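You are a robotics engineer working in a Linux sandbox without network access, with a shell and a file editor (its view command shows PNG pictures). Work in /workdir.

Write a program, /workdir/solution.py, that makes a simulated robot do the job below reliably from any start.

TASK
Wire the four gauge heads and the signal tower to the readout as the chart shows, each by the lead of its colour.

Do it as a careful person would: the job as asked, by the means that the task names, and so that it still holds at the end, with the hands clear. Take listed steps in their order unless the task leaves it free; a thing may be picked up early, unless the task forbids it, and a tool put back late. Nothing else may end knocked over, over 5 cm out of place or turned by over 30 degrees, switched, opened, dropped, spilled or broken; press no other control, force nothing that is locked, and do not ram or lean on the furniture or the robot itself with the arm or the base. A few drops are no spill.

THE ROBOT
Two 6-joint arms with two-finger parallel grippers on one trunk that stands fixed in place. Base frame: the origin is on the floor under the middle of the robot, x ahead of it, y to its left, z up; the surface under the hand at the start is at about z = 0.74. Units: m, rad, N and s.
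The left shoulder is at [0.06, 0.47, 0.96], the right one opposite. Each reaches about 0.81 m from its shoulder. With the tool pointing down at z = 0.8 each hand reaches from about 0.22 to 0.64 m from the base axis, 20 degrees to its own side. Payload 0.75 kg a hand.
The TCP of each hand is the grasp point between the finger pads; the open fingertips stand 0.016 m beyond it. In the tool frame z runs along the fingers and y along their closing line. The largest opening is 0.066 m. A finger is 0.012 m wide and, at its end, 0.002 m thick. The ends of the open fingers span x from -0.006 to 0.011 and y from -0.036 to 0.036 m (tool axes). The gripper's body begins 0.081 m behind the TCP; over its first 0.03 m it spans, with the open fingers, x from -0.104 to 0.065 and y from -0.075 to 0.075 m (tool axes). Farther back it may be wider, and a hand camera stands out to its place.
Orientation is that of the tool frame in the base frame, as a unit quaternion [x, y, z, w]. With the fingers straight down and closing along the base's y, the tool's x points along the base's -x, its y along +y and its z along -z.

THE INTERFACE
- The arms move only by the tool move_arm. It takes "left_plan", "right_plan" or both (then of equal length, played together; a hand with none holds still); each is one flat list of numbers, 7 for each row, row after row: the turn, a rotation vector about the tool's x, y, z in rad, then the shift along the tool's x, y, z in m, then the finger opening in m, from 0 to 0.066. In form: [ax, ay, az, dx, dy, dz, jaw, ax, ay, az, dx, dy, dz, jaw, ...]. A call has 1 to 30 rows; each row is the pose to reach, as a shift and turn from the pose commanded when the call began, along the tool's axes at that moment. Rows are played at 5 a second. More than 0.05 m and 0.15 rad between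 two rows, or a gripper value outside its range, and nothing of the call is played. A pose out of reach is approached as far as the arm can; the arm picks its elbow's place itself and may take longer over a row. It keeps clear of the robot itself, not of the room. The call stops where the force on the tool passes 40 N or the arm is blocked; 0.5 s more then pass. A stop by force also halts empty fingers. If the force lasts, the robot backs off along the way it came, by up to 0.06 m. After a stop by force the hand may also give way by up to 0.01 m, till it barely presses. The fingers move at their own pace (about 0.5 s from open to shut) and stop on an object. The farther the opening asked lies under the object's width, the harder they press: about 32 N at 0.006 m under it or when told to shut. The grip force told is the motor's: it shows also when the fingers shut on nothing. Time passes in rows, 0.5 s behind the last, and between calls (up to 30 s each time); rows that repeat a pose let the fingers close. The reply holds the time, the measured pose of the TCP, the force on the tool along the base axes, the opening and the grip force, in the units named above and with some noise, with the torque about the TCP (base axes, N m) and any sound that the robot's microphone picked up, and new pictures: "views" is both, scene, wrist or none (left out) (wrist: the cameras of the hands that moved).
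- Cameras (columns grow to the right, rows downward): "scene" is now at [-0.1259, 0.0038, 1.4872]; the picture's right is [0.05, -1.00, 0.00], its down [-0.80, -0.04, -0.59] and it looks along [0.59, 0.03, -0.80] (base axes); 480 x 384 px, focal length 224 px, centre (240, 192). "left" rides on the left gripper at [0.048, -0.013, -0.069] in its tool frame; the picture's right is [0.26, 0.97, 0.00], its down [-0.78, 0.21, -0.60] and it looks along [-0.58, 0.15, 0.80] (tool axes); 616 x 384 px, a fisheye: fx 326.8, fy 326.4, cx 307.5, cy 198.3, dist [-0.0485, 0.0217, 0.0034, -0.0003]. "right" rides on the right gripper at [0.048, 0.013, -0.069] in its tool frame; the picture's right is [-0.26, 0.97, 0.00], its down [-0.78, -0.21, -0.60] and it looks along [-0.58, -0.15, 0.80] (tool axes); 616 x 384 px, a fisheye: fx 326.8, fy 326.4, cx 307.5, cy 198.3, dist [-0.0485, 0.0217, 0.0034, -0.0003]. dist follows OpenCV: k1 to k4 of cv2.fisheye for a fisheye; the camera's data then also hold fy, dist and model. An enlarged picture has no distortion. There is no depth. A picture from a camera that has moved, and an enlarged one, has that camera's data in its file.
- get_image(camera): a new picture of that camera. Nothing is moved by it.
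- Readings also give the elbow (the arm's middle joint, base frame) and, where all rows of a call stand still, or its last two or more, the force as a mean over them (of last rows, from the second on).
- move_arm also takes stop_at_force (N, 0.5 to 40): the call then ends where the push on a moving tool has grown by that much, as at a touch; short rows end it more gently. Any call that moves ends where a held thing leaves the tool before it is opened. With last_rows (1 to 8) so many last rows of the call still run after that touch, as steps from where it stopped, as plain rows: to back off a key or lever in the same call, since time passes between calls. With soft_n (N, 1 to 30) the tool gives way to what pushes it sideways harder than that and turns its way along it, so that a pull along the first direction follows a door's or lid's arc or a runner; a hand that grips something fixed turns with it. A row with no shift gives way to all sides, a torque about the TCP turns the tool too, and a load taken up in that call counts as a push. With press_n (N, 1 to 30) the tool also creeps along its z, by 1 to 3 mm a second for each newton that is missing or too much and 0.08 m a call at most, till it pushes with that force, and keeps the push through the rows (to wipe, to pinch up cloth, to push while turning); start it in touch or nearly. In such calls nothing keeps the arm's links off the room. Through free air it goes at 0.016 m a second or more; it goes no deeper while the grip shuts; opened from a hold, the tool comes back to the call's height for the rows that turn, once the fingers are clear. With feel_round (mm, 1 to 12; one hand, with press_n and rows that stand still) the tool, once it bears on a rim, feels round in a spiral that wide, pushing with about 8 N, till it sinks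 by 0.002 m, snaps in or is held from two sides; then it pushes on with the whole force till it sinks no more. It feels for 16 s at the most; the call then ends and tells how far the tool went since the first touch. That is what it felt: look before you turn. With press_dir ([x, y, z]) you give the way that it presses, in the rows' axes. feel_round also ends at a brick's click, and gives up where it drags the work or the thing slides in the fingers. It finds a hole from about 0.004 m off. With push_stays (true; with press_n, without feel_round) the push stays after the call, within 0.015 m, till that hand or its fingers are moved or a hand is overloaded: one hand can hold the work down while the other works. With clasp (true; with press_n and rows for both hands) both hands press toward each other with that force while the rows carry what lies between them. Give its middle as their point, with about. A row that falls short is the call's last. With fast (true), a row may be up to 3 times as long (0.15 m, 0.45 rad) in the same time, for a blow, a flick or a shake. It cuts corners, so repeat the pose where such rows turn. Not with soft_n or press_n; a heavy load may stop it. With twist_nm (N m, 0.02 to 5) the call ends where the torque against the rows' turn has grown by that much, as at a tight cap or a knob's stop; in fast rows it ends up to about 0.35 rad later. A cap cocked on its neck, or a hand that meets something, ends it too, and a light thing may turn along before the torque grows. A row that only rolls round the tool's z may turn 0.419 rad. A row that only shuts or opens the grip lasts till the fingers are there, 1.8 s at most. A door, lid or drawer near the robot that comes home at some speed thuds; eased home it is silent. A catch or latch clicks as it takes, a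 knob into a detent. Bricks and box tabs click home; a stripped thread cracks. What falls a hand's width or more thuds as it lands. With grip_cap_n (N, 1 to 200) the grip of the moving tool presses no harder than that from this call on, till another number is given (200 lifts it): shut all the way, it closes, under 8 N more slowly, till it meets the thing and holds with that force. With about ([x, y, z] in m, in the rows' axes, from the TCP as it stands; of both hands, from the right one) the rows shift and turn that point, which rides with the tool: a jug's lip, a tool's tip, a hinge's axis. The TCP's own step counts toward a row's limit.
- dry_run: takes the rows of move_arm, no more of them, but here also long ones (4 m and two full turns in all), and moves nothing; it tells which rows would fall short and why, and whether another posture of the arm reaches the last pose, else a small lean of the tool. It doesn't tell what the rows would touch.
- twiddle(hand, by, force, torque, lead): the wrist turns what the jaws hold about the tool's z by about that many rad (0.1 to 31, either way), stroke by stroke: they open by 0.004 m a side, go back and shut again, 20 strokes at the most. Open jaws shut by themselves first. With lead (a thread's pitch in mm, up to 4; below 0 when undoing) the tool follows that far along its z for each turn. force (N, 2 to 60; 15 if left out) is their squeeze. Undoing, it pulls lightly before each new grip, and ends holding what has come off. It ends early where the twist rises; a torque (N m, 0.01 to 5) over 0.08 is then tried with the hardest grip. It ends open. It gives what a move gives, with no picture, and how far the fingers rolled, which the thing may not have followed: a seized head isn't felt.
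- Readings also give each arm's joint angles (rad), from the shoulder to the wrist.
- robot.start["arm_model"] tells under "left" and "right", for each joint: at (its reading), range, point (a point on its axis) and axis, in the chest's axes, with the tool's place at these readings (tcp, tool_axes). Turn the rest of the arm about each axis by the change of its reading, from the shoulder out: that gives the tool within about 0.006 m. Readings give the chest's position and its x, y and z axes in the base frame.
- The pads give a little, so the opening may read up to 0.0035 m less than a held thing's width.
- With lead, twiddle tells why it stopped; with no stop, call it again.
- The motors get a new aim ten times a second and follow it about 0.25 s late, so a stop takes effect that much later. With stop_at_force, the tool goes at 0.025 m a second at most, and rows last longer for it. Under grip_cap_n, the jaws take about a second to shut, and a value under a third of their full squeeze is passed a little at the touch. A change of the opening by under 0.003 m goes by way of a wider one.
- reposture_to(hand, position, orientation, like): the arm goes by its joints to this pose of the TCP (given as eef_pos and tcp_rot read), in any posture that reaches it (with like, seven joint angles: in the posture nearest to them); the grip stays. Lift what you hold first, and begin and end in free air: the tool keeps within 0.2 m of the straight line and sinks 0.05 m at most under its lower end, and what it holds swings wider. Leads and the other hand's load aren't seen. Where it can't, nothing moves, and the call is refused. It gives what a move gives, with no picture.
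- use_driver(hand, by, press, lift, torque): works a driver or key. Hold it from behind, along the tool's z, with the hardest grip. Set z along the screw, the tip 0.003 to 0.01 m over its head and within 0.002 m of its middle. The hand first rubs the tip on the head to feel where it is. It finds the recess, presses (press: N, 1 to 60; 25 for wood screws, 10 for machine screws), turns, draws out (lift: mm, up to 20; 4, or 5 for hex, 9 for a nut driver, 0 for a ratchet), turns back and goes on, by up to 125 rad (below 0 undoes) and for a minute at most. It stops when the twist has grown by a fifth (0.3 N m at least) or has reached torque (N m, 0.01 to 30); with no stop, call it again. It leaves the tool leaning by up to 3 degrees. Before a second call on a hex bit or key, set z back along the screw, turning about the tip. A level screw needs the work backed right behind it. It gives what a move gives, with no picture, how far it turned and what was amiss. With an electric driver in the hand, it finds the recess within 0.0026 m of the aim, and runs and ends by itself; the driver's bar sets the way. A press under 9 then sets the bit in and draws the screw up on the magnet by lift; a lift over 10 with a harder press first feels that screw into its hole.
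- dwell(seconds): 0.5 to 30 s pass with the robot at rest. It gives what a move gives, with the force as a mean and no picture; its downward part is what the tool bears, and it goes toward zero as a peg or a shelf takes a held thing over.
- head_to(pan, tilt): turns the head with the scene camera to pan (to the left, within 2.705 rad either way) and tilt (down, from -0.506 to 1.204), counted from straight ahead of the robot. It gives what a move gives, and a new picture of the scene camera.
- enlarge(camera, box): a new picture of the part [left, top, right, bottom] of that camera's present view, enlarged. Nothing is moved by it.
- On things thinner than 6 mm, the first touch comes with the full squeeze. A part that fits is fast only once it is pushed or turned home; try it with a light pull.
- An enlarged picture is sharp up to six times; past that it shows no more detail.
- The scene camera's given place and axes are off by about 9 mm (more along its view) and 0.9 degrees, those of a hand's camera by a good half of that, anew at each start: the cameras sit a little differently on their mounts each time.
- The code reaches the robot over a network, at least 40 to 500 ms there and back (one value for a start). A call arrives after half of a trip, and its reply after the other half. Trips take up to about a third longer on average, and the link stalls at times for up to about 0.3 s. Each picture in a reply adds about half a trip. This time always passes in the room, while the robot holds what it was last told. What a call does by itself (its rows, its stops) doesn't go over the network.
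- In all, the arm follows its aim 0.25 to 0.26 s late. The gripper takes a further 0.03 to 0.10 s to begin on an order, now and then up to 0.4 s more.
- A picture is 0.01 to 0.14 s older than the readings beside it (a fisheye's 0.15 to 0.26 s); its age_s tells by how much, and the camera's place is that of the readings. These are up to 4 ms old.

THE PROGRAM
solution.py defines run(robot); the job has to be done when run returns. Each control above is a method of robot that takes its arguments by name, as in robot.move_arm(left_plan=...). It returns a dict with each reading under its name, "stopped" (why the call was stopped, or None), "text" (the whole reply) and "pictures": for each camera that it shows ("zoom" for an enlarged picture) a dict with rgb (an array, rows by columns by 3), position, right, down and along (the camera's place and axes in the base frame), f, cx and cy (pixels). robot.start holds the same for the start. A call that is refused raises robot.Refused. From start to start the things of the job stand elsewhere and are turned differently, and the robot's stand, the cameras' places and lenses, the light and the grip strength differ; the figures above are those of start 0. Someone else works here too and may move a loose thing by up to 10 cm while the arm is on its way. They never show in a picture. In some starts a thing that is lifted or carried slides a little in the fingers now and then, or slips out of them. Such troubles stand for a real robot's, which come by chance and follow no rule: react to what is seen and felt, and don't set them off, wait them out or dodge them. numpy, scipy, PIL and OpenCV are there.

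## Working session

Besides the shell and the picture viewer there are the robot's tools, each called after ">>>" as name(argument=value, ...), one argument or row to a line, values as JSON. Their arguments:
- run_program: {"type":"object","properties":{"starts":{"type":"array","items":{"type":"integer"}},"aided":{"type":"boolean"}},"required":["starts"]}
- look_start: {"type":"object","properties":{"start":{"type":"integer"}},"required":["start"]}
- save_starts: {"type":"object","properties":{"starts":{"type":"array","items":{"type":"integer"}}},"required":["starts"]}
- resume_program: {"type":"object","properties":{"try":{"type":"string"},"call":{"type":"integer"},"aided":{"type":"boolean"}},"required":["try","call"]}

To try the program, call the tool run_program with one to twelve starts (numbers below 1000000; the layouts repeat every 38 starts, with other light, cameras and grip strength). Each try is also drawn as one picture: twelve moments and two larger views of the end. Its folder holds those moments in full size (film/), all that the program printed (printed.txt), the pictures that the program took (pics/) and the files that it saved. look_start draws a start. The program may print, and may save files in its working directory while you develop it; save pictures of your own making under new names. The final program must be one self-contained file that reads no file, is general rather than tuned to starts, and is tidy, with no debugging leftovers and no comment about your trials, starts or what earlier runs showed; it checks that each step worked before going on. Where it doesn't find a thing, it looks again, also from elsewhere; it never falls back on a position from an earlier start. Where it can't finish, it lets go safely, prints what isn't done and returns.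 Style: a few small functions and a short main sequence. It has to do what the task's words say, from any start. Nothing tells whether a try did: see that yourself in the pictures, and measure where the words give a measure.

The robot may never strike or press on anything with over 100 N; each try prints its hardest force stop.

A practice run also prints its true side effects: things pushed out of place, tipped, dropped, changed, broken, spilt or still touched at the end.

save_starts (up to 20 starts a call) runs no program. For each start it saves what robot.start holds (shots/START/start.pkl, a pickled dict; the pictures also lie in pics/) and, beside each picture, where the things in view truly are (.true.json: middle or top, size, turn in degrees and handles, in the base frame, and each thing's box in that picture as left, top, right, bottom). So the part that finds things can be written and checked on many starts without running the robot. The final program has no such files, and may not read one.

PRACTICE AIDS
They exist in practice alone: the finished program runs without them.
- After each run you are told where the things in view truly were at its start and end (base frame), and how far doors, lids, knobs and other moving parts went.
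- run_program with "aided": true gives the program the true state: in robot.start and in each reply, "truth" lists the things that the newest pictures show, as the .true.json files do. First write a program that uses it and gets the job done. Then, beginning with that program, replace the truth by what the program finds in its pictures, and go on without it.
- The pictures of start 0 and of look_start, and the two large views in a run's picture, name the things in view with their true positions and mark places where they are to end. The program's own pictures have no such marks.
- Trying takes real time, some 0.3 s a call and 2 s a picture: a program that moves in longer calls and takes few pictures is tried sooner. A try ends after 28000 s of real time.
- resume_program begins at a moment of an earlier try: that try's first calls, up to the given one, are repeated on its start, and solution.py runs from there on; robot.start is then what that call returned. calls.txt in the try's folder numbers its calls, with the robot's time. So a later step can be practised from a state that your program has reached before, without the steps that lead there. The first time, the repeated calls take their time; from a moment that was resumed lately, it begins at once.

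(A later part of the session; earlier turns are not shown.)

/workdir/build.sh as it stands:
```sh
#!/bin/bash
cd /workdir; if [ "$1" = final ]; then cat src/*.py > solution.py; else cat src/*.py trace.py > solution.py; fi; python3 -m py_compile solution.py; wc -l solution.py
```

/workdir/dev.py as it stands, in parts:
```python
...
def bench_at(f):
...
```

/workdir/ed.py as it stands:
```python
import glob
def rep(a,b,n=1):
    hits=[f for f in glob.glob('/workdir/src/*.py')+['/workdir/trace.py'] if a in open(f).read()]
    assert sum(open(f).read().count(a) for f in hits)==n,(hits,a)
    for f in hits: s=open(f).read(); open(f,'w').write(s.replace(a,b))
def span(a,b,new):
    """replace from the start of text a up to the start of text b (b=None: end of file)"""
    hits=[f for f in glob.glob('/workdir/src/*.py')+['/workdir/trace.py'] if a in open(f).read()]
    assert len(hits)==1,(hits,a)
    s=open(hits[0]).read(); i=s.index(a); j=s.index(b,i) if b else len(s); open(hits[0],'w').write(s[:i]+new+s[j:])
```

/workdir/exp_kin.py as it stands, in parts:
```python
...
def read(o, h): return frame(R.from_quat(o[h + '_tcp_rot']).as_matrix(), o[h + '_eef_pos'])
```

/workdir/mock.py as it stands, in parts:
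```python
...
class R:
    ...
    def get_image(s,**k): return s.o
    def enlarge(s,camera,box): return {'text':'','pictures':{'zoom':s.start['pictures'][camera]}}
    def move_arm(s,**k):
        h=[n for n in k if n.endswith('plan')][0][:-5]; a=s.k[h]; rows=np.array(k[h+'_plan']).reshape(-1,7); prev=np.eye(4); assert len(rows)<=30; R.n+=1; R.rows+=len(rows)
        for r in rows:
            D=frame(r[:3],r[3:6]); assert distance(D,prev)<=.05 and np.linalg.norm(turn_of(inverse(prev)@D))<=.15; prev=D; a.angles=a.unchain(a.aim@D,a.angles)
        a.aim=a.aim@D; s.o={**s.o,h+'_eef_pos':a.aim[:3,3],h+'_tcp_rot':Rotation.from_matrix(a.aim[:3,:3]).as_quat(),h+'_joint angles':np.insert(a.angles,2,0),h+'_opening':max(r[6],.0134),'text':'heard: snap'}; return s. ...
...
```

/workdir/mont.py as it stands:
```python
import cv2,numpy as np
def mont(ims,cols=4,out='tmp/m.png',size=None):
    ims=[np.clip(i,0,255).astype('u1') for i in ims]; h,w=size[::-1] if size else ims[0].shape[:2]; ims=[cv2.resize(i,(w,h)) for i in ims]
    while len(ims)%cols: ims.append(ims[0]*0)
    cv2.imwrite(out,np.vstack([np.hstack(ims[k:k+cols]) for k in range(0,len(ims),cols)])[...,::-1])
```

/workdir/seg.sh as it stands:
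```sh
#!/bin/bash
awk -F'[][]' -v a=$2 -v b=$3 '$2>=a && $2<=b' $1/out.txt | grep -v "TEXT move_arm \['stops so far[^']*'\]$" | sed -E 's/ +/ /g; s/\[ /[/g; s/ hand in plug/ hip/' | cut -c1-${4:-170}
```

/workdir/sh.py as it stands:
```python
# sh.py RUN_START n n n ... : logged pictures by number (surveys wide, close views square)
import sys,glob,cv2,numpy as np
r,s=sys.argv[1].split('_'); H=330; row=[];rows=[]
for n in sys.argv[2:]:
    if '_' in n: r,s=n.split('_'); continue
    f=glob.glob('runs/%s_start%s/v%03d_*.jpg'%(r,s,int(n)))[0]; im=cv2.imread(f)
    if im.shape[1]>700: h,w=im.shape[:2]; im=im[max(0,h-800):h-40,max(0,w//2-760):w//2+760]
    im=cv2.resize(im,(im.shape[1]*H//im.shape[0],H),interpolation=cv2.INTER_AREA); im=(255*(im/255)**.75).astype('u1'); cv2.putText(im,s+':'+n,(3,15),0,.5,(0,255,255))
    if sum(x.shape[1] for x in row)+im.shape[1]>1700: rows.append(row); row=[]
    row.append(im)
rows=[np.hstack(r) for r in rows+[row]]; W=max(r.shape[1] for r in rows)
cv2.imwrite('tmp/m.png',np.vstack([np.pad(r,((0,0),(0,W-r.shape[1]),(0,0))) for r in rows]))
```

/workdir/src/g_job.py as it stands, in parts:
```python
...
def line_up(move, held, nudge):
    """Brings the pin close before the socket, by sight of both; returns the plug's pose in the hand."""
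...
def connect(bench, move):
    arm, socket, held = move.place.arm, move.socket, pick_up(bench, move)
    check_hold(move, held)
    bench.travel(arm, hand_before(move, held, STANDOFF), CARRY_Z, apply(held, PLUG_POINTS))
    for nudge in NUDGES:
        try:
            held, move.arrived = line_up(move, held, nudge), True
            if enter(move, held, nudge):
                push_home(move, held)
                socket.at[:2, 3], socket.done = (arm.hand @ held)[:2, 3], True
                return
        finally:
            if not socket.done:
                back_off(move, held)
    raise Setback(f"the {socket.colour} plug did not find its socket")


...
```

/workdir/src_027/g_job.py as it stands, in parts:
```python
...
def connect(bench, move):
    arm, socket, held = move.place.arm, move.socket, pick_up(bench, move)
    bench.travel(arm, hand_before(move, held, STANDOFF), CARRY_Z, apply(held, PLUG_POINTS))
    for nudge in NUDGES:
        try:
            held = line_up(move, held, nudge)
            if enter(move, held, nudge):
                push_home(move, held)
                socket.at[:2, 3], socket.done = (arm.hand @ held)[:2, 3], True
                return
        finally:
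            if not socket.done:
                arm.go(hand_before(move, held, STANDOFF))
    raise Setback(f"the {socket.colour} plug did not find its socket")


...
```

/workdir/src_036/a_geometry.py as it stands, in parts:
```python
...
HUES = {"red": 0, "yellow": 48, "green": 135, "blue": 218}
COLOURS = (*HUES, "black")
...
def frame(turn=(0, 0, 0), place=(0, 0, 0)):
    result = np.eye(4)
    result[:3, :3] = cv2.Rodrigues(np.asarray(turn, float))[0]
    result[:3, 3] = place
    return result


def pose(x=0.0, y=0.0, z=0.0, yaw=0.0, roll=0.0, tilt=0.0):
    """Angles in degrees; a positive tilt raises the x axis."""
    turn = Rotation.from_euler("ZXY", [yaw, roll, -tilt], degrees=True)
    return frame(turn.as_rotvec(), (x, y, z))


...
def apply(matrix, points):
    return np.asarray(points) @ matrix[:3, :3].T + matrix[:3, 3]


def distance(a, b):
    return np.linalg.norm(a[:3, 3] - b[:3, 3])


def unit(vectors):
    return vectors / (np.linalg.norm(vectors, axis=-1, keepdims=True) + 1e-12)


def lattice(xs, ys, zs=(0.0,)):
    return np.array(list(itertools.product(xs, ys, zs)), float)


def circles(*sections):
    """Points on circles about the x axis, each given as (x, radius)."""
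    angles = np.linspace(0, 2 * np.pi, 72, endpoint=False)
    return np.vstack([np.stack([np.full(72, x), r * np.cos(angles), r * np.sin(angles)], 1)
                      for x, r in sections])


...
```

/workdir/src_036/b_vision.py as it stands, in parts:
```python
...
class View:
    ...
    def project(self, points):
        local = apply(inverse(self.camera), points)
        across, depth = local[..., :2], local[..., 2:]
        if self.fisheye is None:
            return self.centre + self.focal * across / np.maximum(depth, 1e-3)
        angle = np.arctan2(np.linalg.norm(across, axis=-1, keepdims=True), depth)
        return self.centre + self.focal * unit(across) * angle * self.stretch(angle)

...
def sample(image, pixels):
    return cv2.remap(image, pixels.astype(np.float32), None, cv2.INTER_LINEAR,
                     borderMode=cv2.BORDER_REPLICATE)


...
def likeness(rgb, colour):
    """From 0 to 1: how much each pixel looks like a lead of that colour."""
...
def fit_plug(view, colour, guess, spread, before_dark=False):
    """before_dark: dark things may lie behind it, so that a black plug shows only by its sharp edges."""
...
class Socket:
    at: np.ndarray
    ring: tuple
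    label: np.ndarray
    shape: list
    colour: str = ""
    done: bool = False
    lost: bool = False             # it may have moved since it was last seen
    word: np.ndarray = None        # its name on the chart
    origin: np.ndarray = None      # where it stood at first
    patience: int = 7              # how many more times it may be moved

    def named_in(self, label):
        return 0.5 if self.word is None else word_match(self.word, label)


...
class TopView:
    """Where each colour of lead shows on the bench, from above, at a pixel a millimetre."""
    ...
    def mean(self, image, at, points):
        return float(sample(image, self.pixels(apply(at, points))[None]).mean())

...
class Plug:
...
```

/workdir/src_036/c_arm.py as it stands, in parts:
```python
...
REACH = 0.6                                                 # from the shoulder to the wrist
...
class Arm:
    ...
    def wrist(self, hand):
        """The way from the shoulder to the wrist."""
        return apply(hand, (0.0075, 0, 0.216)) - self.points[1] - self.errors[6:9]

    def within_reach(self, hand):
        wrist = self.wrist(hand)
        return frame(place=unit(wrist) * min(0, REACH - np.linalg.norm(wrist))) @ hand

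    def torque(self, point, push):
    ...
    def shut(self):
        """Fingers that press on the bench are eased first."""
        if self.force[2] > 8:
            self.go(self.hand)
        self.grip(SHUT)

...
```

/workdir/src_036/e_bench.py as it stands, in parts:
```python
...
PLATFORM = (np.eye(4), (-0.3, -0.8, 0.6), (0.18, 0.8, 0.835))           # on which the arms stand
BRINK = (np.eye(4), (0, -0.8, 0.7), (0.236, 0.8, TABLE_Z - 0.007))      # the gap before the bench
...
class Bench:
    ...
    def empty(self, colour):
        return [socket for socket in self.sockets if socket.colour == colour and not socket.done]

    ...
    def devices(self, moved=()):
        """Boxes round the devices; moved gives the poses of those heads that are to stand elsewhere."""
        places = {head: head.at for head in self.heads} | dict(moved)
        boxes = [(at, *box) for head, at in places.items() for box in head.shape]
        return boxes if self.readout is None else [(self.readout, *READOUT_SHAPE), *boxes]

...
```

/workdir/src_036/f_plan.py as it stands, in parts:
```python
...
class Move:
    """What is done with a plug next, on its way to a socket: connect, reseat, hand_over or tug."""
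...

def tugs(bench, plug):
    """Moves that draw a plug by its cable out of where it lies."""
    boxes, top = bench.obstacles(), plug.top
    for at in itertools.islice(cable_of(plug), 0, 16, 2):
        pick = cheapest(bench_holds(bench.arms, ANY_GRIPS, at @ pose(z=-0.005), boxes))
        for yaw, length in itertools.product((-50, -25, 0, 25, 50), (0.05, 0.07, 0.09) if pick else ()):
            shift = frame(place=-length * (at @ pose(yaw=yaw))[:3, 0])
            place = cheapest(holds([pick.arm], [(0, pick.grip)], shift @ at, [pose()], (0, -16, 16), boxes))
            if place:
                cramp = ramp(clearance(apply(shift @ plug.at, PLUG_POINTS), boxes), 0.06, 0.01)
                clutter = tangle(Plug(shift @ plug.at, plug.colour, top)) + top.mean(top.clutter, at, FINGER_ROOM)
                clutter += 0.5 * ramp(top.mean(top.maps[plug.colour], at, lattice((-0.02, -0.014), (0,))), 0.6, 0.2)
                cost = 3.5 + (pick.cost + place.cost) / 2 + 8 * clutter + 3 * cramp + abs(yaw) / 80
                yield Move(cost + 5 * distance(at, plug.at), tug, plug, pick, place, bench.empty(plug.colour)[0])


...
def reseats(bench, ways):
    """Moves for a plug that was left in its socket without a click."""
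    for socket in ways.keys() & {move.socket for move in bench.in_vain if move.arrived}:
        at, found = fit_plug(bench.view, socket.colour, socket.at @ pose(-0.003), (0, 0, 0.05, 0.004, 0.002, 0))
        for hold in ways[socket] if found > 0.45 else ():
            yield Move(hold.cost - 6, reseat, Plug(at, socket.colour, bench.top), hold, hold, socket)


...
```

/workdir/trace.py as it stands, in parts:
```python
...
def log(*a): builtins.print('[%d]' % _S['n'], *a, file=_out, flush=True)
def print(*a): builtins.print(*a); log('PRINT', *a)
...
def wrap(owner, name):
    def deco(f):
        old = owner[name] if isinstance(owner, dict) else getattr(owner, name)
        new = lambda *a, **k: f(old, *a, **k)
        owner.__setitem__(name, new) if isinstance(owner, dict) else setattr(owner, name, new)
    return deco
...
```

View /workdir/tmp/m.png

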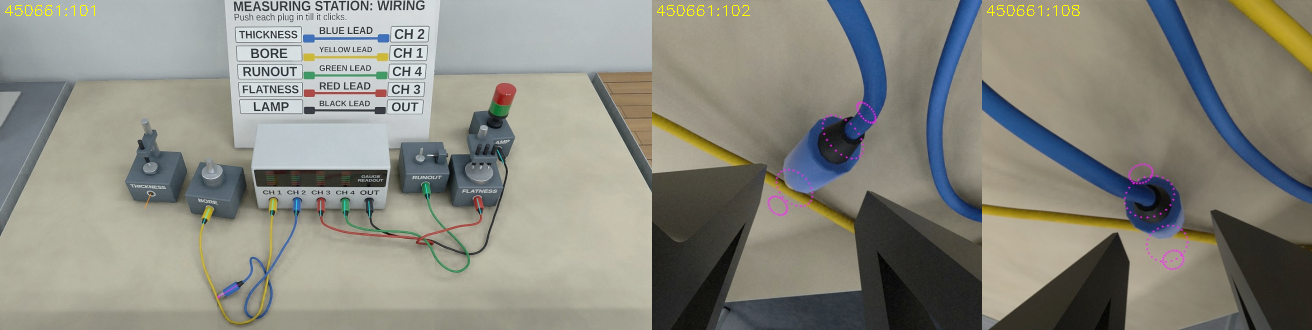

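```bash
cd /workdir && ./seg.sh runs/039_start106435 329 345 150;  ./seg.sh runs/039_start106435 358 364 150; ./seg.sh runs/039_start516224 214 223 150; python3 sh.py 039_106435 78 79
```

```text
[329] go r 2 (427.7 -207.0 744.5 y97.5 r-8.0 t23.0) err [0. 1.2 0. ] F [-0.8, -0.9, 2.2] 0.0236 
[330] go r 2 (427.7 -207.0 743.0 y97.5 r-8.0 t23.0) err [0.1 1.3 0.5] F [-1.3, -1.0, 4.2] 0.0238 
[331] go r 2 (427.7 -207.0 741.5 y97.5 r-8.0 t23.0) err [0.3 1.4 2.1] F [-3.8, -4.1, 6.4] 0.0241 
[333] go r 1 (427.7 -207.0 750.0 y97.5 r-8.0 t23.0) err [-3.4 -1.3 -5.5] F [3.2, 0.9, -2.8] 0.0027 
[334] go r 1 (423.0 -221.3 749.7 y97.5 r-6.7 t23.0) err [-5.1 2.3 -4.6] F [2.4, 2.4, -2.7] 0.0027 
[335] go r 1 (418.4 -235.6 749.3 y97.5 r-5.3 t23.0) err [-5.2 4. -3.7] F [2.4, 2.7, -1.7] 0.0027 
[336] go r 1 (413.8 -249.9 749.0 y97.5 r-4.0 t23.0) err [-5.2 6.1 -3.1] F [3.8, 2.9, -2.5] 0.0027 
[337] go r 2 (409.2 -264.2 748.6 y97.5 r-2.7 t23.0) err [-5.2 7.6 -2.5] F [3.1, 4.8, -1.1] 0.0027 
[338] go r 2 (404.5 -278.5 748.3 y97.5 r-1.3 t23.0) err [-6.2 8.1 -1.9] F [3.7, 4.2, -1.4] 0.0027 
[339] go r 2 (399.9 -292.9 748.0 y97.5 r0.0 t23.0) err [-4.9 9.1 -1.2] F [4.0, 5.4, -1.8] 0.0027 
[340] go r 1 (395.0 -283.8 746.8 y98.7 r0.1 t23.3) err [-1.3 2.3 0. ] F [-0.8, 0.8, -0.6] 0.0027 
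[342] go r 2 (397.3 -295.2 779.9 y98.7 r-0.2 t23.5) err [-4.7 3.5 -3.6] F [4.0, 2.8, -2.4] 0.0189 
[343] TEXT move_arm ['heard: pop']
[343] go r 22 (280.0 -500.0 1030.0 y0.0 r-0.0 t0.0) err [-0.2 -1.5 -1.8] F [2.4, -0.2, -0.2] 0.0188 
[358] go r 1 (329.0 -255.8 741.5 y-37.3 r-0.0 t23.2) err [-0.2 -0.1 -0. ] F [-0.9, -2.2, 6.0] 0.0233 
[360] go r 1 (329.3 -256.7 749.9 y-37.4 r0.0 t23.0) err [-1.1 0.8 -2.1] F [2.4, 2.5, -2.8] 0.003 
[361] go r 1 (317.1 -259.4 749.4 y-37.4 r0.0 t23.0) err [1. 2.9 -1.5] F [2.1, 3.1, -2.3] 0.003 
[362] go r 1 (304.9 -262.2 749.0 y-37.4 r0.0 t23.0) err [4.3 4.4 0.9] F [4.5, 5.3, -1.7] 0.0031 
[363] go r 1 (292.7 -264.9 748.5 y-37.4 r0.0 t23.0) err [9.5 6.9 4. ] F [10.9, 6.2, -0.6] 0.0031 
[364] go r 2 (280.5 -267.6 748.0 y-37.4 r0.0 t23.0) err [17.1 8.3 8.5] F [17.0, 10.4, 0.4] 0.0032 
[364] PRINT Looking again: something holds the red cable back.
[214] go r 1 (505.2 19.5 767.1 y0.5 r15.8 t18.2) err [1.1 0.4 0.6] F [-6.1, -6.7, 0.7] 0.0138 
[215] go r 1 (509.2 19.5 767.1 y0.5 r15.8 t18.2) err [-0.2 -0. -0.5] F [-6.5, -7.9, 0.9] 0.0138 
[216] go r 6 (520.2 19.6 767.1 y0.5 r15.8 t18.2) err [-3.1 -0.4 -2.4] F [-11.2, -12.2, 2.5] 0.0138 
[216] ENTER True (-8.0 0.9 -2.3 y-0.2 r15.8 t-0.8)
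[217] go r 2 (525.2 19.4 764.7 y0.2 r15.6 t17.5) err [-2.3 -0.5 0.1] F [-21.8, -15.0, 6.9] 0.0138 push 7
[218] go r 2 (525.2 19.4 764.7 y0.2 r15.6 t17.5) err [-1.5 -0.7 -1.9] F [-20.9, -11.3, 5.6] 0.0138 push 10
[219] go r 2 (525.2 19.4 764.7 y0.2 r15.6 t17.5) err [-1.4 -0.6 -2.8] F [-23.4, -10.8, 5.3] 0.0138 push 12
[220] go r 2 (525.2 19.4 764.7 y0.2 r15.6 t17.5) err [-1.1 -0.7 -3.3] F [-22.6, -8.0, 5.8] 0.0138 push 14
[221] go r 2 (525.2 19.4 764.7 y0.2 r15.6 t17.5) err [0.2 -0.9 -3.1] F [-21.1, -5.8, 5.3] 0.0138 push 16
[222] go r 2 (525.2 19.4 764.7 y0.2 r15.6 t17.5) err [1.6 -1. -3.2] F [-24.5, -8.4, 4.8] 0.0138 push 18
[223] TEXT move_arm ['heard: snap', 'stopped in row 3 (right hand): the arm was blocked; the commanded pose is now the measured one']
[223] HOME green 1 right (1.6 1.7 -5.3 y-0.1 r15.8 t-0.7) True 7 [3.6, 4.4, 5.1]
```

View /workdir/tmp/m.png

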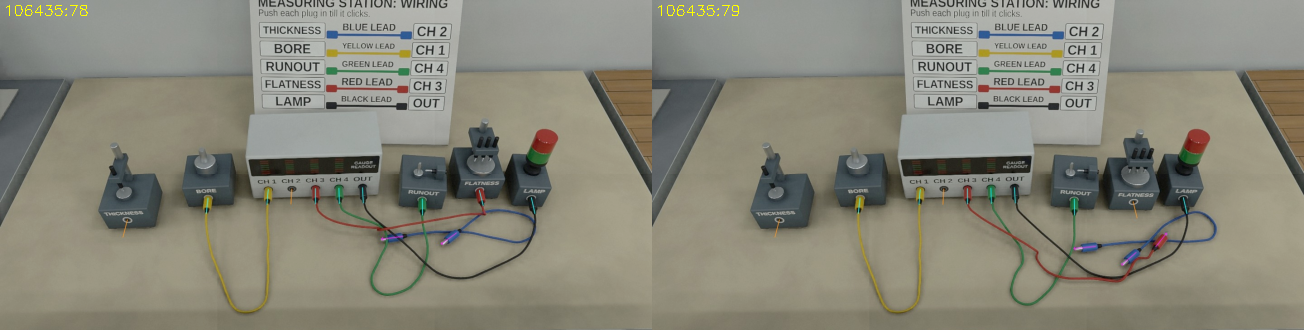

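```bash
cd /workdir && python3 - <<'E'
import glob,re
for f in sorted(glob.glob('runs/0[23]*/out.txt')):
    if f[5:8]<'027': continue
    L=open(f).read().split('\n'); last=''
    for i,l in enumerate(L):
        if 'MOVE' in l or 'SHOVE' in l: last=re.search('connect|tug|hand_over|reseat|SHOVE',l)[0]
        if 'heard' in l and 'pop' in l:
            nxt=re.sub(' +',' ',L[i+1])
            print(f[5:-8],last,'PARK' if '1030.0' in nxt else nxt[:100])
E
```

```text
027_start26 tug [800] go l 5 (326.8 -32.4 748.0 y20.0 r0.0 t23.0) err [ 9.4 8.7 -6.1] F [5.7, -6.6, 0.0] 0.0 
029_start32 connect [173] PRINT Looking again: the right arm fell short (stopped in row 13 (right hand): the force on th
030_start32 connect [201] go r 12 (498.1 17.1 765.6 y2.9 r8.1 t19.9) err [-6.2 -3.9 -7.4] F [-4.3, -4.5, 1.3] 0.0137 
031_start41 tug PARK
031_start41 connect [1119] go r 20 (446.9 -217.9 763.8 y-16.6 r0.0 t29.4) err [-11.5 27.3 8.1] F [0.8, 9.3, 2.1] 0.0154 
031_start41 connect PARK
031_start84 connect [310] go r 11 (493.1 -126.9 765.4 y-1.2 r0.0 t24.3) err [-4.7 -2.8 -1.6] F [0.1, -0.2, 0.8] 0.0137 
035_start38000 connect [314] go r 27 (431.5 -125.4 745.0 y85.5 r0.0 t29.0) err [-0.1 3.5 1.8] F [-3.1, -1.0, 1.3] 0.0153 
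038_start814214 tug [406] go r 4 (355.5 -9.9 748.0 y44.5 r0.0 t23.0) err [ 6.4 -1.3 -6.6] F [4.5, 4.1, 0.1] 0.0016 
039_start106435 tug PARK
039_start581044 tug [1082] go l 2 (461.8 418.3 749.3 y-54.5 r0.0 t23.0) err [ 0.8 -1.2 -0.7] F [2.9, 0.1, -0.4] 0.0015 
```

```bash
cd /workdir && cat > solution.py <<'E'
import numpy as np, cv2
from scipy.spatial.transform import Rotation
def run(robot):
    r=robot.start
    for k in range(4):
        p=robot.get_image(camera='right')['pictures']['right']['rgb']; cv2.imwrite('w%d.jpg'%k,p[...,::-1])
        p=robot.enlarge(camera='scene',box=[250,130,400,250])['pictures']['zoom']['rgb']; cv2.imwrite('s%d.jpg'%k,p[...,::-1])
        d=Rotation.from_quat(r['right_tcp_rot']).inv().apply([0,0,0.03])
        r=robot.move_arm(right_plan=[0,0,0,*map(float,d),0.0188]); print(r['right_eef_pos'],r['right_force'])
E
grep -E "^ *34[0-3] " runs/039_start106435/calls.txt
```

```text
340 547.2 s move_arm
341 548.8 s move_arm
342 550.3 s move_arm
343 556.1 s move_arm
```

>>> resume_program(
  try="039_start106435",
  call=342,
)

```text
start 106435: the program ran to its end; ended at 559 s after 12 calls; force stops 0; side effects: red lead is still touched; picture: runs/040_start106435/film.png
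truly, at the start (base frame, m): blue lead middle [0.384, -0.103, 0.743]; blue plug middle [0.301, 0.005, 0.747], turned -159.0 degrees; blue plug middle [0.34, 0.026, 0.747], turned 49.0 degrees; yellow lead middle [0.361, 0.387, 0.743]; yellow plug middle [0.397, 0.255, 0.747], turned 29.0 degrees; yellow plug middle [0.436, 0.273, 0.747], turned -159.0 degrees; green lead middle [0.358, -0.384, 0.743]; green plug middle [0.3, -0.261, 0.747], turned -169.0 degrees; green plug middle [0.342, -0.249, 0.747], turned 19.0 degrees; red lead middle [0.481, -0.007, 0.743]; red plug middle [0.439, 0.115, 0.747], turned -163.0 degrees; red plug middle [0.48, 0.13, 0.747], turned -166.0 degrees; black lead middle [0.32, -0.287, 0.747]; black plug middle [0.318, -0.155, 0.747], turned 169.0 degrees; black plug middle [0.362, -0.159, 0.747], turned -4.0 degrees; runout head middle [0.533, -0.19, 0.787], turned -97.0 degrees
truly, at the end (base frame, m): blue lead middle [0.423, -0.358, 0.745]; blue plug middle [0.37, -0.276, 0.748], turned 38.0 degrees; blue plug middle [0.392, -0.2, 0.748], turned -121.0 degrees; yellow lead middle [0.366, 0.15, 0.754]; yellow plug middle [0.506, 0.111, 0.77], turned -84.0 degrees; yellow plug middle [0.487, 0.225, 0.771], turned 85.0 degrees; green lead middle [0.371, -0.1, 0.752]; green plug middle [0.509, -0.027, 0.77], turned -87.0 degrees; green plug middle [0.475, -0.183, 0.77], turned 83.0 degrees; red lead middle [0.434, -0.177, 0.835]; red plug middle [0.508, 0.017, 0.771], turned 104.0 degrees; red plug middle [0.481, -0.302, 0.792], turned -172.0 degrees; black lead middle [0.386, -0.23, 0.757]; black plug middle [0.509, -0.073, 0.77], turned -88.0 degrees; black plug middle [0.475, -0.391, 0.77], turned 85.0 degrees; flatness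 head middle [0.546, -0.3, 0.816], turned -89.0 degrees
[0.386, -0.2933, 0.8156] [0.9, 2.7, -3.8]
[0.3876, -0.2947, 0.8436] [5.6, 2.6, -7.6]
[0.3902, -0.2976, 0.8691] [11.1, 5.7, -15.5]
[0.3892, -0.2959, 0.8953] [11.3, 5.6, -18.8]
```

```bash
cd /workdir && ./build.sh; python3 - <<'E'
import cv2,numpy as np
d='runs/040_start106435/'
g=lambda f:(255*(cv2.resize(cv2.imread(d+f),(480,330))/255)**.7).astype('u1')
cv2.imwrite('tmp/m.png',np.vstack([np.hstack([g('%s%d.jpg'%(c,k)) for k in (0,1,3)]) for c in 'ws']))
E
```

```text
1990 solution.py
```

View /workdir/tmp/m.png

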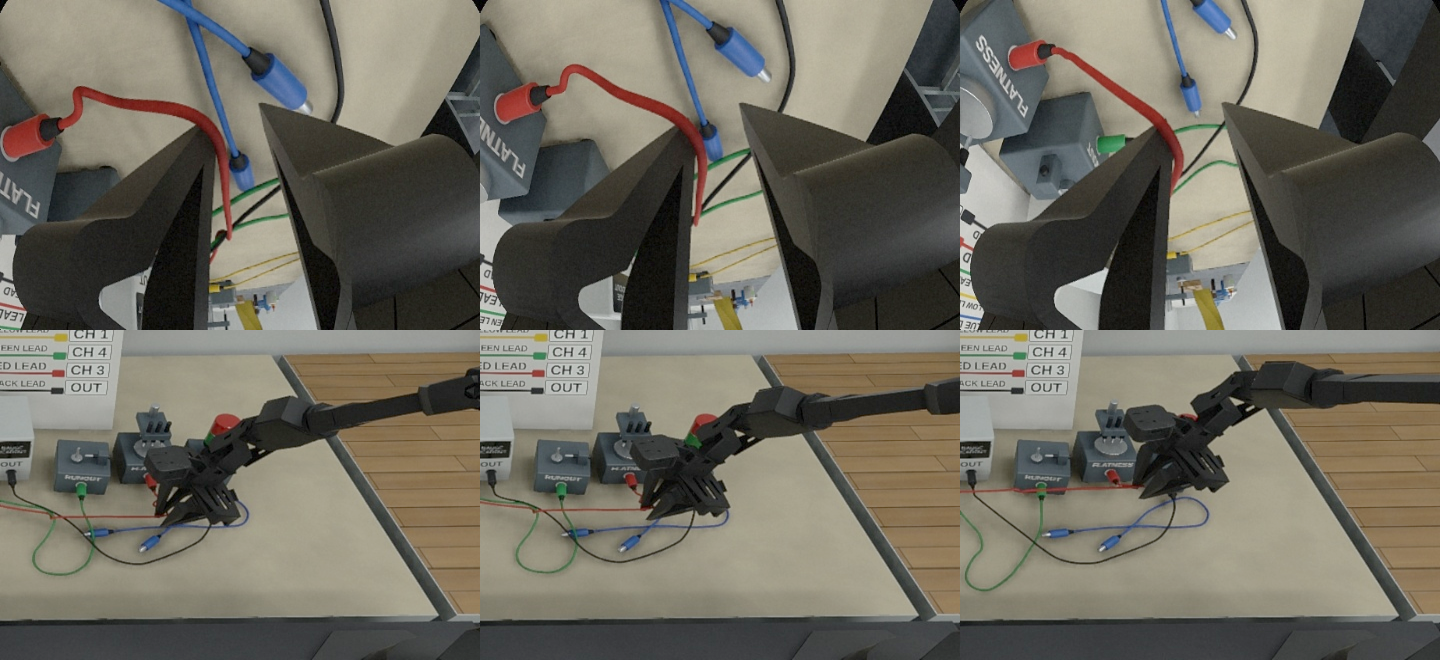

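```bash
cd /workdir && cat > t64.py <<'E'
from dev import *
E=[];F={c:[] for c in COLOURS}
for d in sorted(glob.glob('runs/03[4-9]_*')):
    fs=sorted(glob.glob(d+'/v*_survey.pkl'))
    for f in (fs[0],fs[-1]):
        b,v=bench_at(f)
        for s in b.sockets:
            hole=sample(v.rgb, v.project(apply(s.at, circles((0, 0.003))))[None])
            around=sample(v.rgb.mean(2), v.project(apply(s.at, circles((0, 0.008),(0,0.012))))[None])
            r=(hole.max(2).mean(),hole.max(2).mean()/np.percentile(around,95),max(likeness(hole,c).mean() for c in HUES))
            (F[s.colour] if s.done else E).append(r)
pc=lambda a:np.percentile(a,(0,1,10,50,90,99,100),axis=0).T
print('empty',len(E)); print(pc(E))
for c in F: print(c,len(F[c])); print(pc(F[c]))
E
python3 t64.py; grep -n "hole" src_0*/b_vision.py | cut -c1-170
```

```text
empty 601
[[ 6.077  9.019 15.289 22.744 32.291 59.895 89.674]
 [ 0.05   0.063  0.105  0.16   0.206  0.665  1.055]
 [ 0.     0.     0.     0.     0.084  0.201  0.516]]
red 120
[[ 82.203  87.007  99.041 115.88  134.187 170.057 198.795]
 [  0.619   0.761   0.862   1.003   1.149   1.461   1.607]
 [  0.001   0.742   1.      1.      1.      1.      1.   ]]
yellow 120
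[[ 98.719 100.406 116.168 138.368 159.036 205.074 227.625]
 [  0.939   0.984   1.063   1.196   1.305   1.369   1.42 ]
 [  0.541   0.625   0.959   1.      1.      1.      1.   ]]
green 120
[[ 42.4    61.636  76.742  90.555 109.236 148.658 162.807]
 [  0.441   0.523   0.7     0.804   0.916   1.065   1.181]
 [  0.425   0.584   0.991   1.      1.      1.      1.   ]]
blue 119
[[ 53.318  82.305  91.06  110.358 131.313 160.071 180.916]
 [  0.534   0.706   0.853   0.98    1.095   1.194   1.205]
 [  0.      0.286   0.959   1.      1.      1.      1.   ]]
black 120
[[ 5.502  7.736 11.386 20.371 37.323 65.945 67.999]
 [ 0.069  0.081  0.102  0.185  0.458  0.853  0.945]
 [ 0.     0.     0.     0.     0.     0.096  0.573]]
src_024/b_vision.py:281:        hole = sample(view.rgb, view.project(apply(at, circles((0, 0.003))))[None])
src_024/b_vision.py:283:                and (hole.mean() < 60 or all(likeness(hole, colour).mean() < 0.5 for colour in HUES))):
src_027/b_vision.py:280:        hole = sample(view.rgb, view.project(apply(at, circles((0, 0.003))))[None])
src_027/b_vision.py:282:                and (hole.mean() < 60 or all(likeness(hole, colour).mean() < 0.5 for colour in HUES))):
src_029/b_vision.py:279:        hole = sample(view.rgb, view.project(apply(at, circles((0, 0.003))))[None])
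src_029/b_vision.py:281:                and (hole.mean() < 60 or all(likeness(hole, colour).mean() < 0.5 for colour in HUES))):
src_031/b_vision.py:307:        hole = sample(view.rgb, view.project(apply(at, circles((0, 0.003))))[None])
src_031/b_vision.py:309:                and (hole.mean() < 60 or all(likeness(hole, colour).mean() < 0.5 for colour in HUES))):
src_033/b_vision.py:329:        hole = sample(view.rgb, view.project(apply(at, circles((0, 0.003))))[None])
src_033/b_vision.py:331:                and (hole.mean() < 60 or all(likeness(hole, colour).mean() < 0.5 for colour in HUES))):
src_034/b_vision.py:332:        hole = sample(view.rgb, view.project(apply(at, circles((0, 0.003))))[None])
src_034/b_vision.py:334:                and (hole.mean() < 60 or all(likeness(hole, colour).mean() < 0.5 for colour in HUES))):
src_036/b_vision.py:332:        hole = sample(view.rgb, view.project(apply(at, circles((0, 0.003))))[None])
src_036/b_vision.py:334:                and (hole.mean() < 60 or all(likeness(hole, colour).mean() < 0.5 for colour in HUES))):
```

```bash
cd /workdir && grep -n "LEAVE" -B3 -A8 trace.py | cut -c1-170 | head -50; grep -n "survey" trace.py | cut -c1-200
```

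```text
26-        new = lambda *a, **k: f(old, *a, **k)
27-        owner.__setitem__(name, new) if isinstance(owner, dict) else setattr(owner, name, new)
28-    return deco
29:G = globals(); NOCATCH = False; LEAVE = {}
30-class Proxy:
31-    def __init__(s, r): s.r = r; s.start = r.start; s.Refused = r.Refused
32-    def __getattr__(s, n):
33-        def call(**k):
34-            try: o = getattr(s.r, n)(**k)
35-            except s.r.Refused as e: log('REFUSED', n, e); raise
36-            _S['n'] += 1; _S['last'].update(o)
37-            extra = [l for l in o.get('text', '').split('\n') if l and not l.startswith(('left_', 'right_', 'left joints', 'right joints', 'chest', 'head pan', 'time',
--
110-    arm, socket = m.place.arm, m.socket; n = _S['n']
111-    if m.action is connect:
112-        _S['homes'] = _S.get('homes', 0) + 1
113:        if _S['homes'] in LEAVE:
114:            if LEAVE[_S['homes']]: arm.follow([frame(place=(PIN - short - depth_in(m, held)) * socket.at[:3, 0]) @ arm.hand for short in (0.006, 0.003)], push=2 * soc
115-            else: old(m, held)
116:            log('  LEAVE', depth_in(m, held), arm.clicked); arm.release(); raise Setback('test')
117-    try: return old(m, held)
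118-    finally: log('  HOME', socket.colour, len(socket.ring), arm.side, P(inverse(socket.at) @ arm.hand @ held), arm.clicked, _S['n'] - n, _S['last'][arm.side + '_force
119-@wrap(G, 'walk_head')
120-def _(old, b, w, hold):
121-    log('SHOVE', w.head.colour, P(w.head.at), '->', P(w.to), len(w.steps), 'steps', P(hold.grip), 'trouble', *['%s %.1f+%.1f>%.1f' % (h.colour, misplacement(b, h, h.a
122-@wrap(G, 'swing')
123-def _(old, arm, head, foot, angle):
124-    want = head.at @ swung(foot, angle)
83:@wrap(Bench, 'survey')
88:    n = save('survey', im); dump(n, v, state(b)); log('SURVEY', n, 'done', sum(s.done for s in b.sockets), 'plugs', len(b.plugs), 't %.0f' % (time.time() - _S['t']))
```

```bash
cd /workdir && cat > tmp/e.py <<'E'
from ed import *
rep('(hole.mean() < 60 or all(','(hole.max(2).mean() < 45 or all(')
rep('''    lost: bool = False             # it may have moved since it was last seen
''','''    visited: bool = False          # a plug has been brought to it
    lost: bool = False             # it may have moved since it was last seen
''')
rep('''            held, move.arrived = line_up(move, held, nudge), True
''','''            held = line_up(move, held, nudge)
            move.arrived = socket.visited = True
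''')
rep('''    """Moves for a plug that was left in its socket without a click."""
    for socket in ways.keys() & {move.socket for move in bench.in_vain if move.arrived}:
''','''    """Moves for a plug that shows in its socket but is not known to be home."""
    for socket in (socket for socket in ways if socket.visited):
''')
rep('''        wrist = self.wrist(hand)
        return frame(place=unit(wrist) * min(0, REACH - np.linalg.norm(wrist))) @ hand
''','''        wrist, reach = self.wrist(hand), REACH if self.aim_known else REACH - 0.02
        return frame(place=unit(wrist) * min(0, reach - np.linalg.norm(wrist))) @ hand
''')
rep('if self.force[2] > 8:','if self.force[2] > 7:')
rep('''def tugs(bench, plug):
''','''def company(plug, at):
    """How much of other leads shows round a spot of a plug's cable, or beyond it, as a raised one would."""
    spot, around = frame(place=apply(at, (-0.02, 0, 0))), lattice(range(-12, 36, 2), range(-16, 17, 2)) / 1000
    return sum(plug.top.mean(plug.top.maps[colour], spot, around) for colour in set(COLOURS) - {plug.colour})


def tugs(bench, plug):
''')
rep('''                cost = 3.5 + (pick.cost + place.cost) / 2 + 8 * clutter + 3 * cramp + abs(yaw) / 80
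                yield Move(cost + 5 * distance(at, plug.at), tug, plug, pick, place, bench.empty(plug.colour)[0])
''','''                cost = 3 + (pick.cost + place.cost) / 2 + 8 * clutter + 3 * cramp + abs(yaw) / 80
                cost += 20 * company(plug, at) + 5 * distance(at, plug.at)
                yield Move(cost, tug, plug, pick, place, bench.empty(plug.colour)[0])
''')
E
PYTHONPATH=. python3 tmp/e.py && ./build.sh && cat > t65.py <<'E'
from dev import *
import re
# (1) re-decide earlier tug moves, (2) false reseat scores on empty sockets
for f in sorted(glob.glob('runs/03[5-9]_*/out.txt')):
    L=open(f).read().split('\n'); d=f[:-8]
    for i,l in enumerate(L):
        if 'SURVEY' in l: n=re.search(r'v\d+',l)[0]
        if 'MOVE' in l and ' tug ' in l:
            seg=list(itertools.takewhile(lambda m:'SURVEY' not in m,L[i+1:]))
            lag=max([np.linalg.norm([float(x) for x in g[1].split(',')][:2]) for m in seg if (g:=re.search(r'F \[([^]]*)\] 0.00[1-9]',m))]+[0])
            res='miss' if any('missed' in m or 'alone' in m for m in seg) else 'POP' if any('pop' in m for m in seg) else 'HARD' if lag>12 else 'ok'
            g=re.search(r'MOVE \w+ (\w+) \(([-\d.]+) ([-\d.]+) [-\d.]+ y([-\d.]+)',l)
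            b,v=bench_at('%s/%s_survey.pkl'%(d,n)); top=TopView(v,[PLATFORM,*b.devices(),BRINK])
            at=pose(float(g[2])/1e3,float(g[3])/1e3,0.747,float(g[4]))
            print('%s:%.1f'%(res,20*company(Plug(at,g[1],top),at)),end=' ',flush=True)
sc=[]
for d in sorted(glob.glob('runs/039_*')):
    fs=sorted(glob.glob(d+'/v*_survey.pkl'))
    for f in fs[1:-1:3]:
        b,v=bench_at(f)
        for s in b.sockets:
            if s.colour=='black' or len(b.empty(s.colour))==1: sc.append((s.done,s.colour=='black',fit_plug(v,s.colour,s.at@pose(-0.003),(0,0,0.05,0.004,0.002,0))[1]))
sc=np.array(sc)
for dn in (0,1):
    for k in (0,1): print('\ndone',dn,'black',k,np.sort(sc[(sc[:,0]==dn)&(sc[:,1]==k),2]).round(2)[[0,1,2,5,-6,-3,-2,-1]],end='')
E
python3 t65.py
```

```text
1999 solution.py
miss:0.1 miss:0.1 ok:0.1 ok:0.7 ok:0.3 ok:0.2 ok:0.1 ok:0.0 ok:0.2 ok:0.5 ok:0.5 ok:0.1 HARD:2.8 ok:0.7 ok:2.8 miss:0.1 miss:0.3 miss:0.1 miss:0.2 miss:0.4 ok:0.6 miss:2.6 ok:0.0 ok:0.0 ok:1.1 ok:0.3 ok:1.0 ok:1.7 ok:0.0 ok:1.4 ok:0.2 ok:0.0 ok:0.4 HARD:0.9 HARD:4.2 POP:1.3 ok:0.2 ok:1.2 ok:0.5 POP:3.0 HARD:2.6 ok:2.5 ok:2.0 ok:2.1 ok:2.7 ok:0.2 ok:0.2 ok:0.8 ok:0.1 ok:0.5 ok:0.1 POP:0.0 ok:0.0 ok:0.5 
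done 0 black 0 [0.   0.   0.   0.   0.24 0.71 0.71 0.73]
done 0 black 1 [0.1  0.1  0.12 0.16 0.26 0.33 0.37 0.4 ]
done 1 black 0 [0.45 0.46 0.47 0.53 0.7  0.75 0.76 0.79]
done 1 black 1 [0.24 0.25 0.26 0.44 0.62 0.64 0.64 0.65]
```

```bash
cd /workdir && cat >> trace.py <<'E'
UNDO = {4: 'heads', 8: 'ports'}
@wrap(Bench, 'recognise')
def _(old, b, found):
    out = old(b, found); n = sum(s.done for s in b.sockets)
    if n in UNDO:
        s = [s for s in getattr(b, UNDO.pop(n)) if s.done][0]; s.done = False; log('PRINT UNDO', s.colour, len(s.ring))
    return out
E
./build.sh; timeout 300 python3 mock.py runs/015_start4 30 >/dev/null 2>&1; grep -c CRASH tmp/mock/out.txt; python3 -c "
import random
random.seed(4141)
print([l+38*random.randrange(1000,26000) for l in (1,4,6,7,9,12,17,35)])"
```

```text
2006 solution.py
0
[243087, 207332, 478464, 907295, 547589, 486146, 382411, 817491]
```

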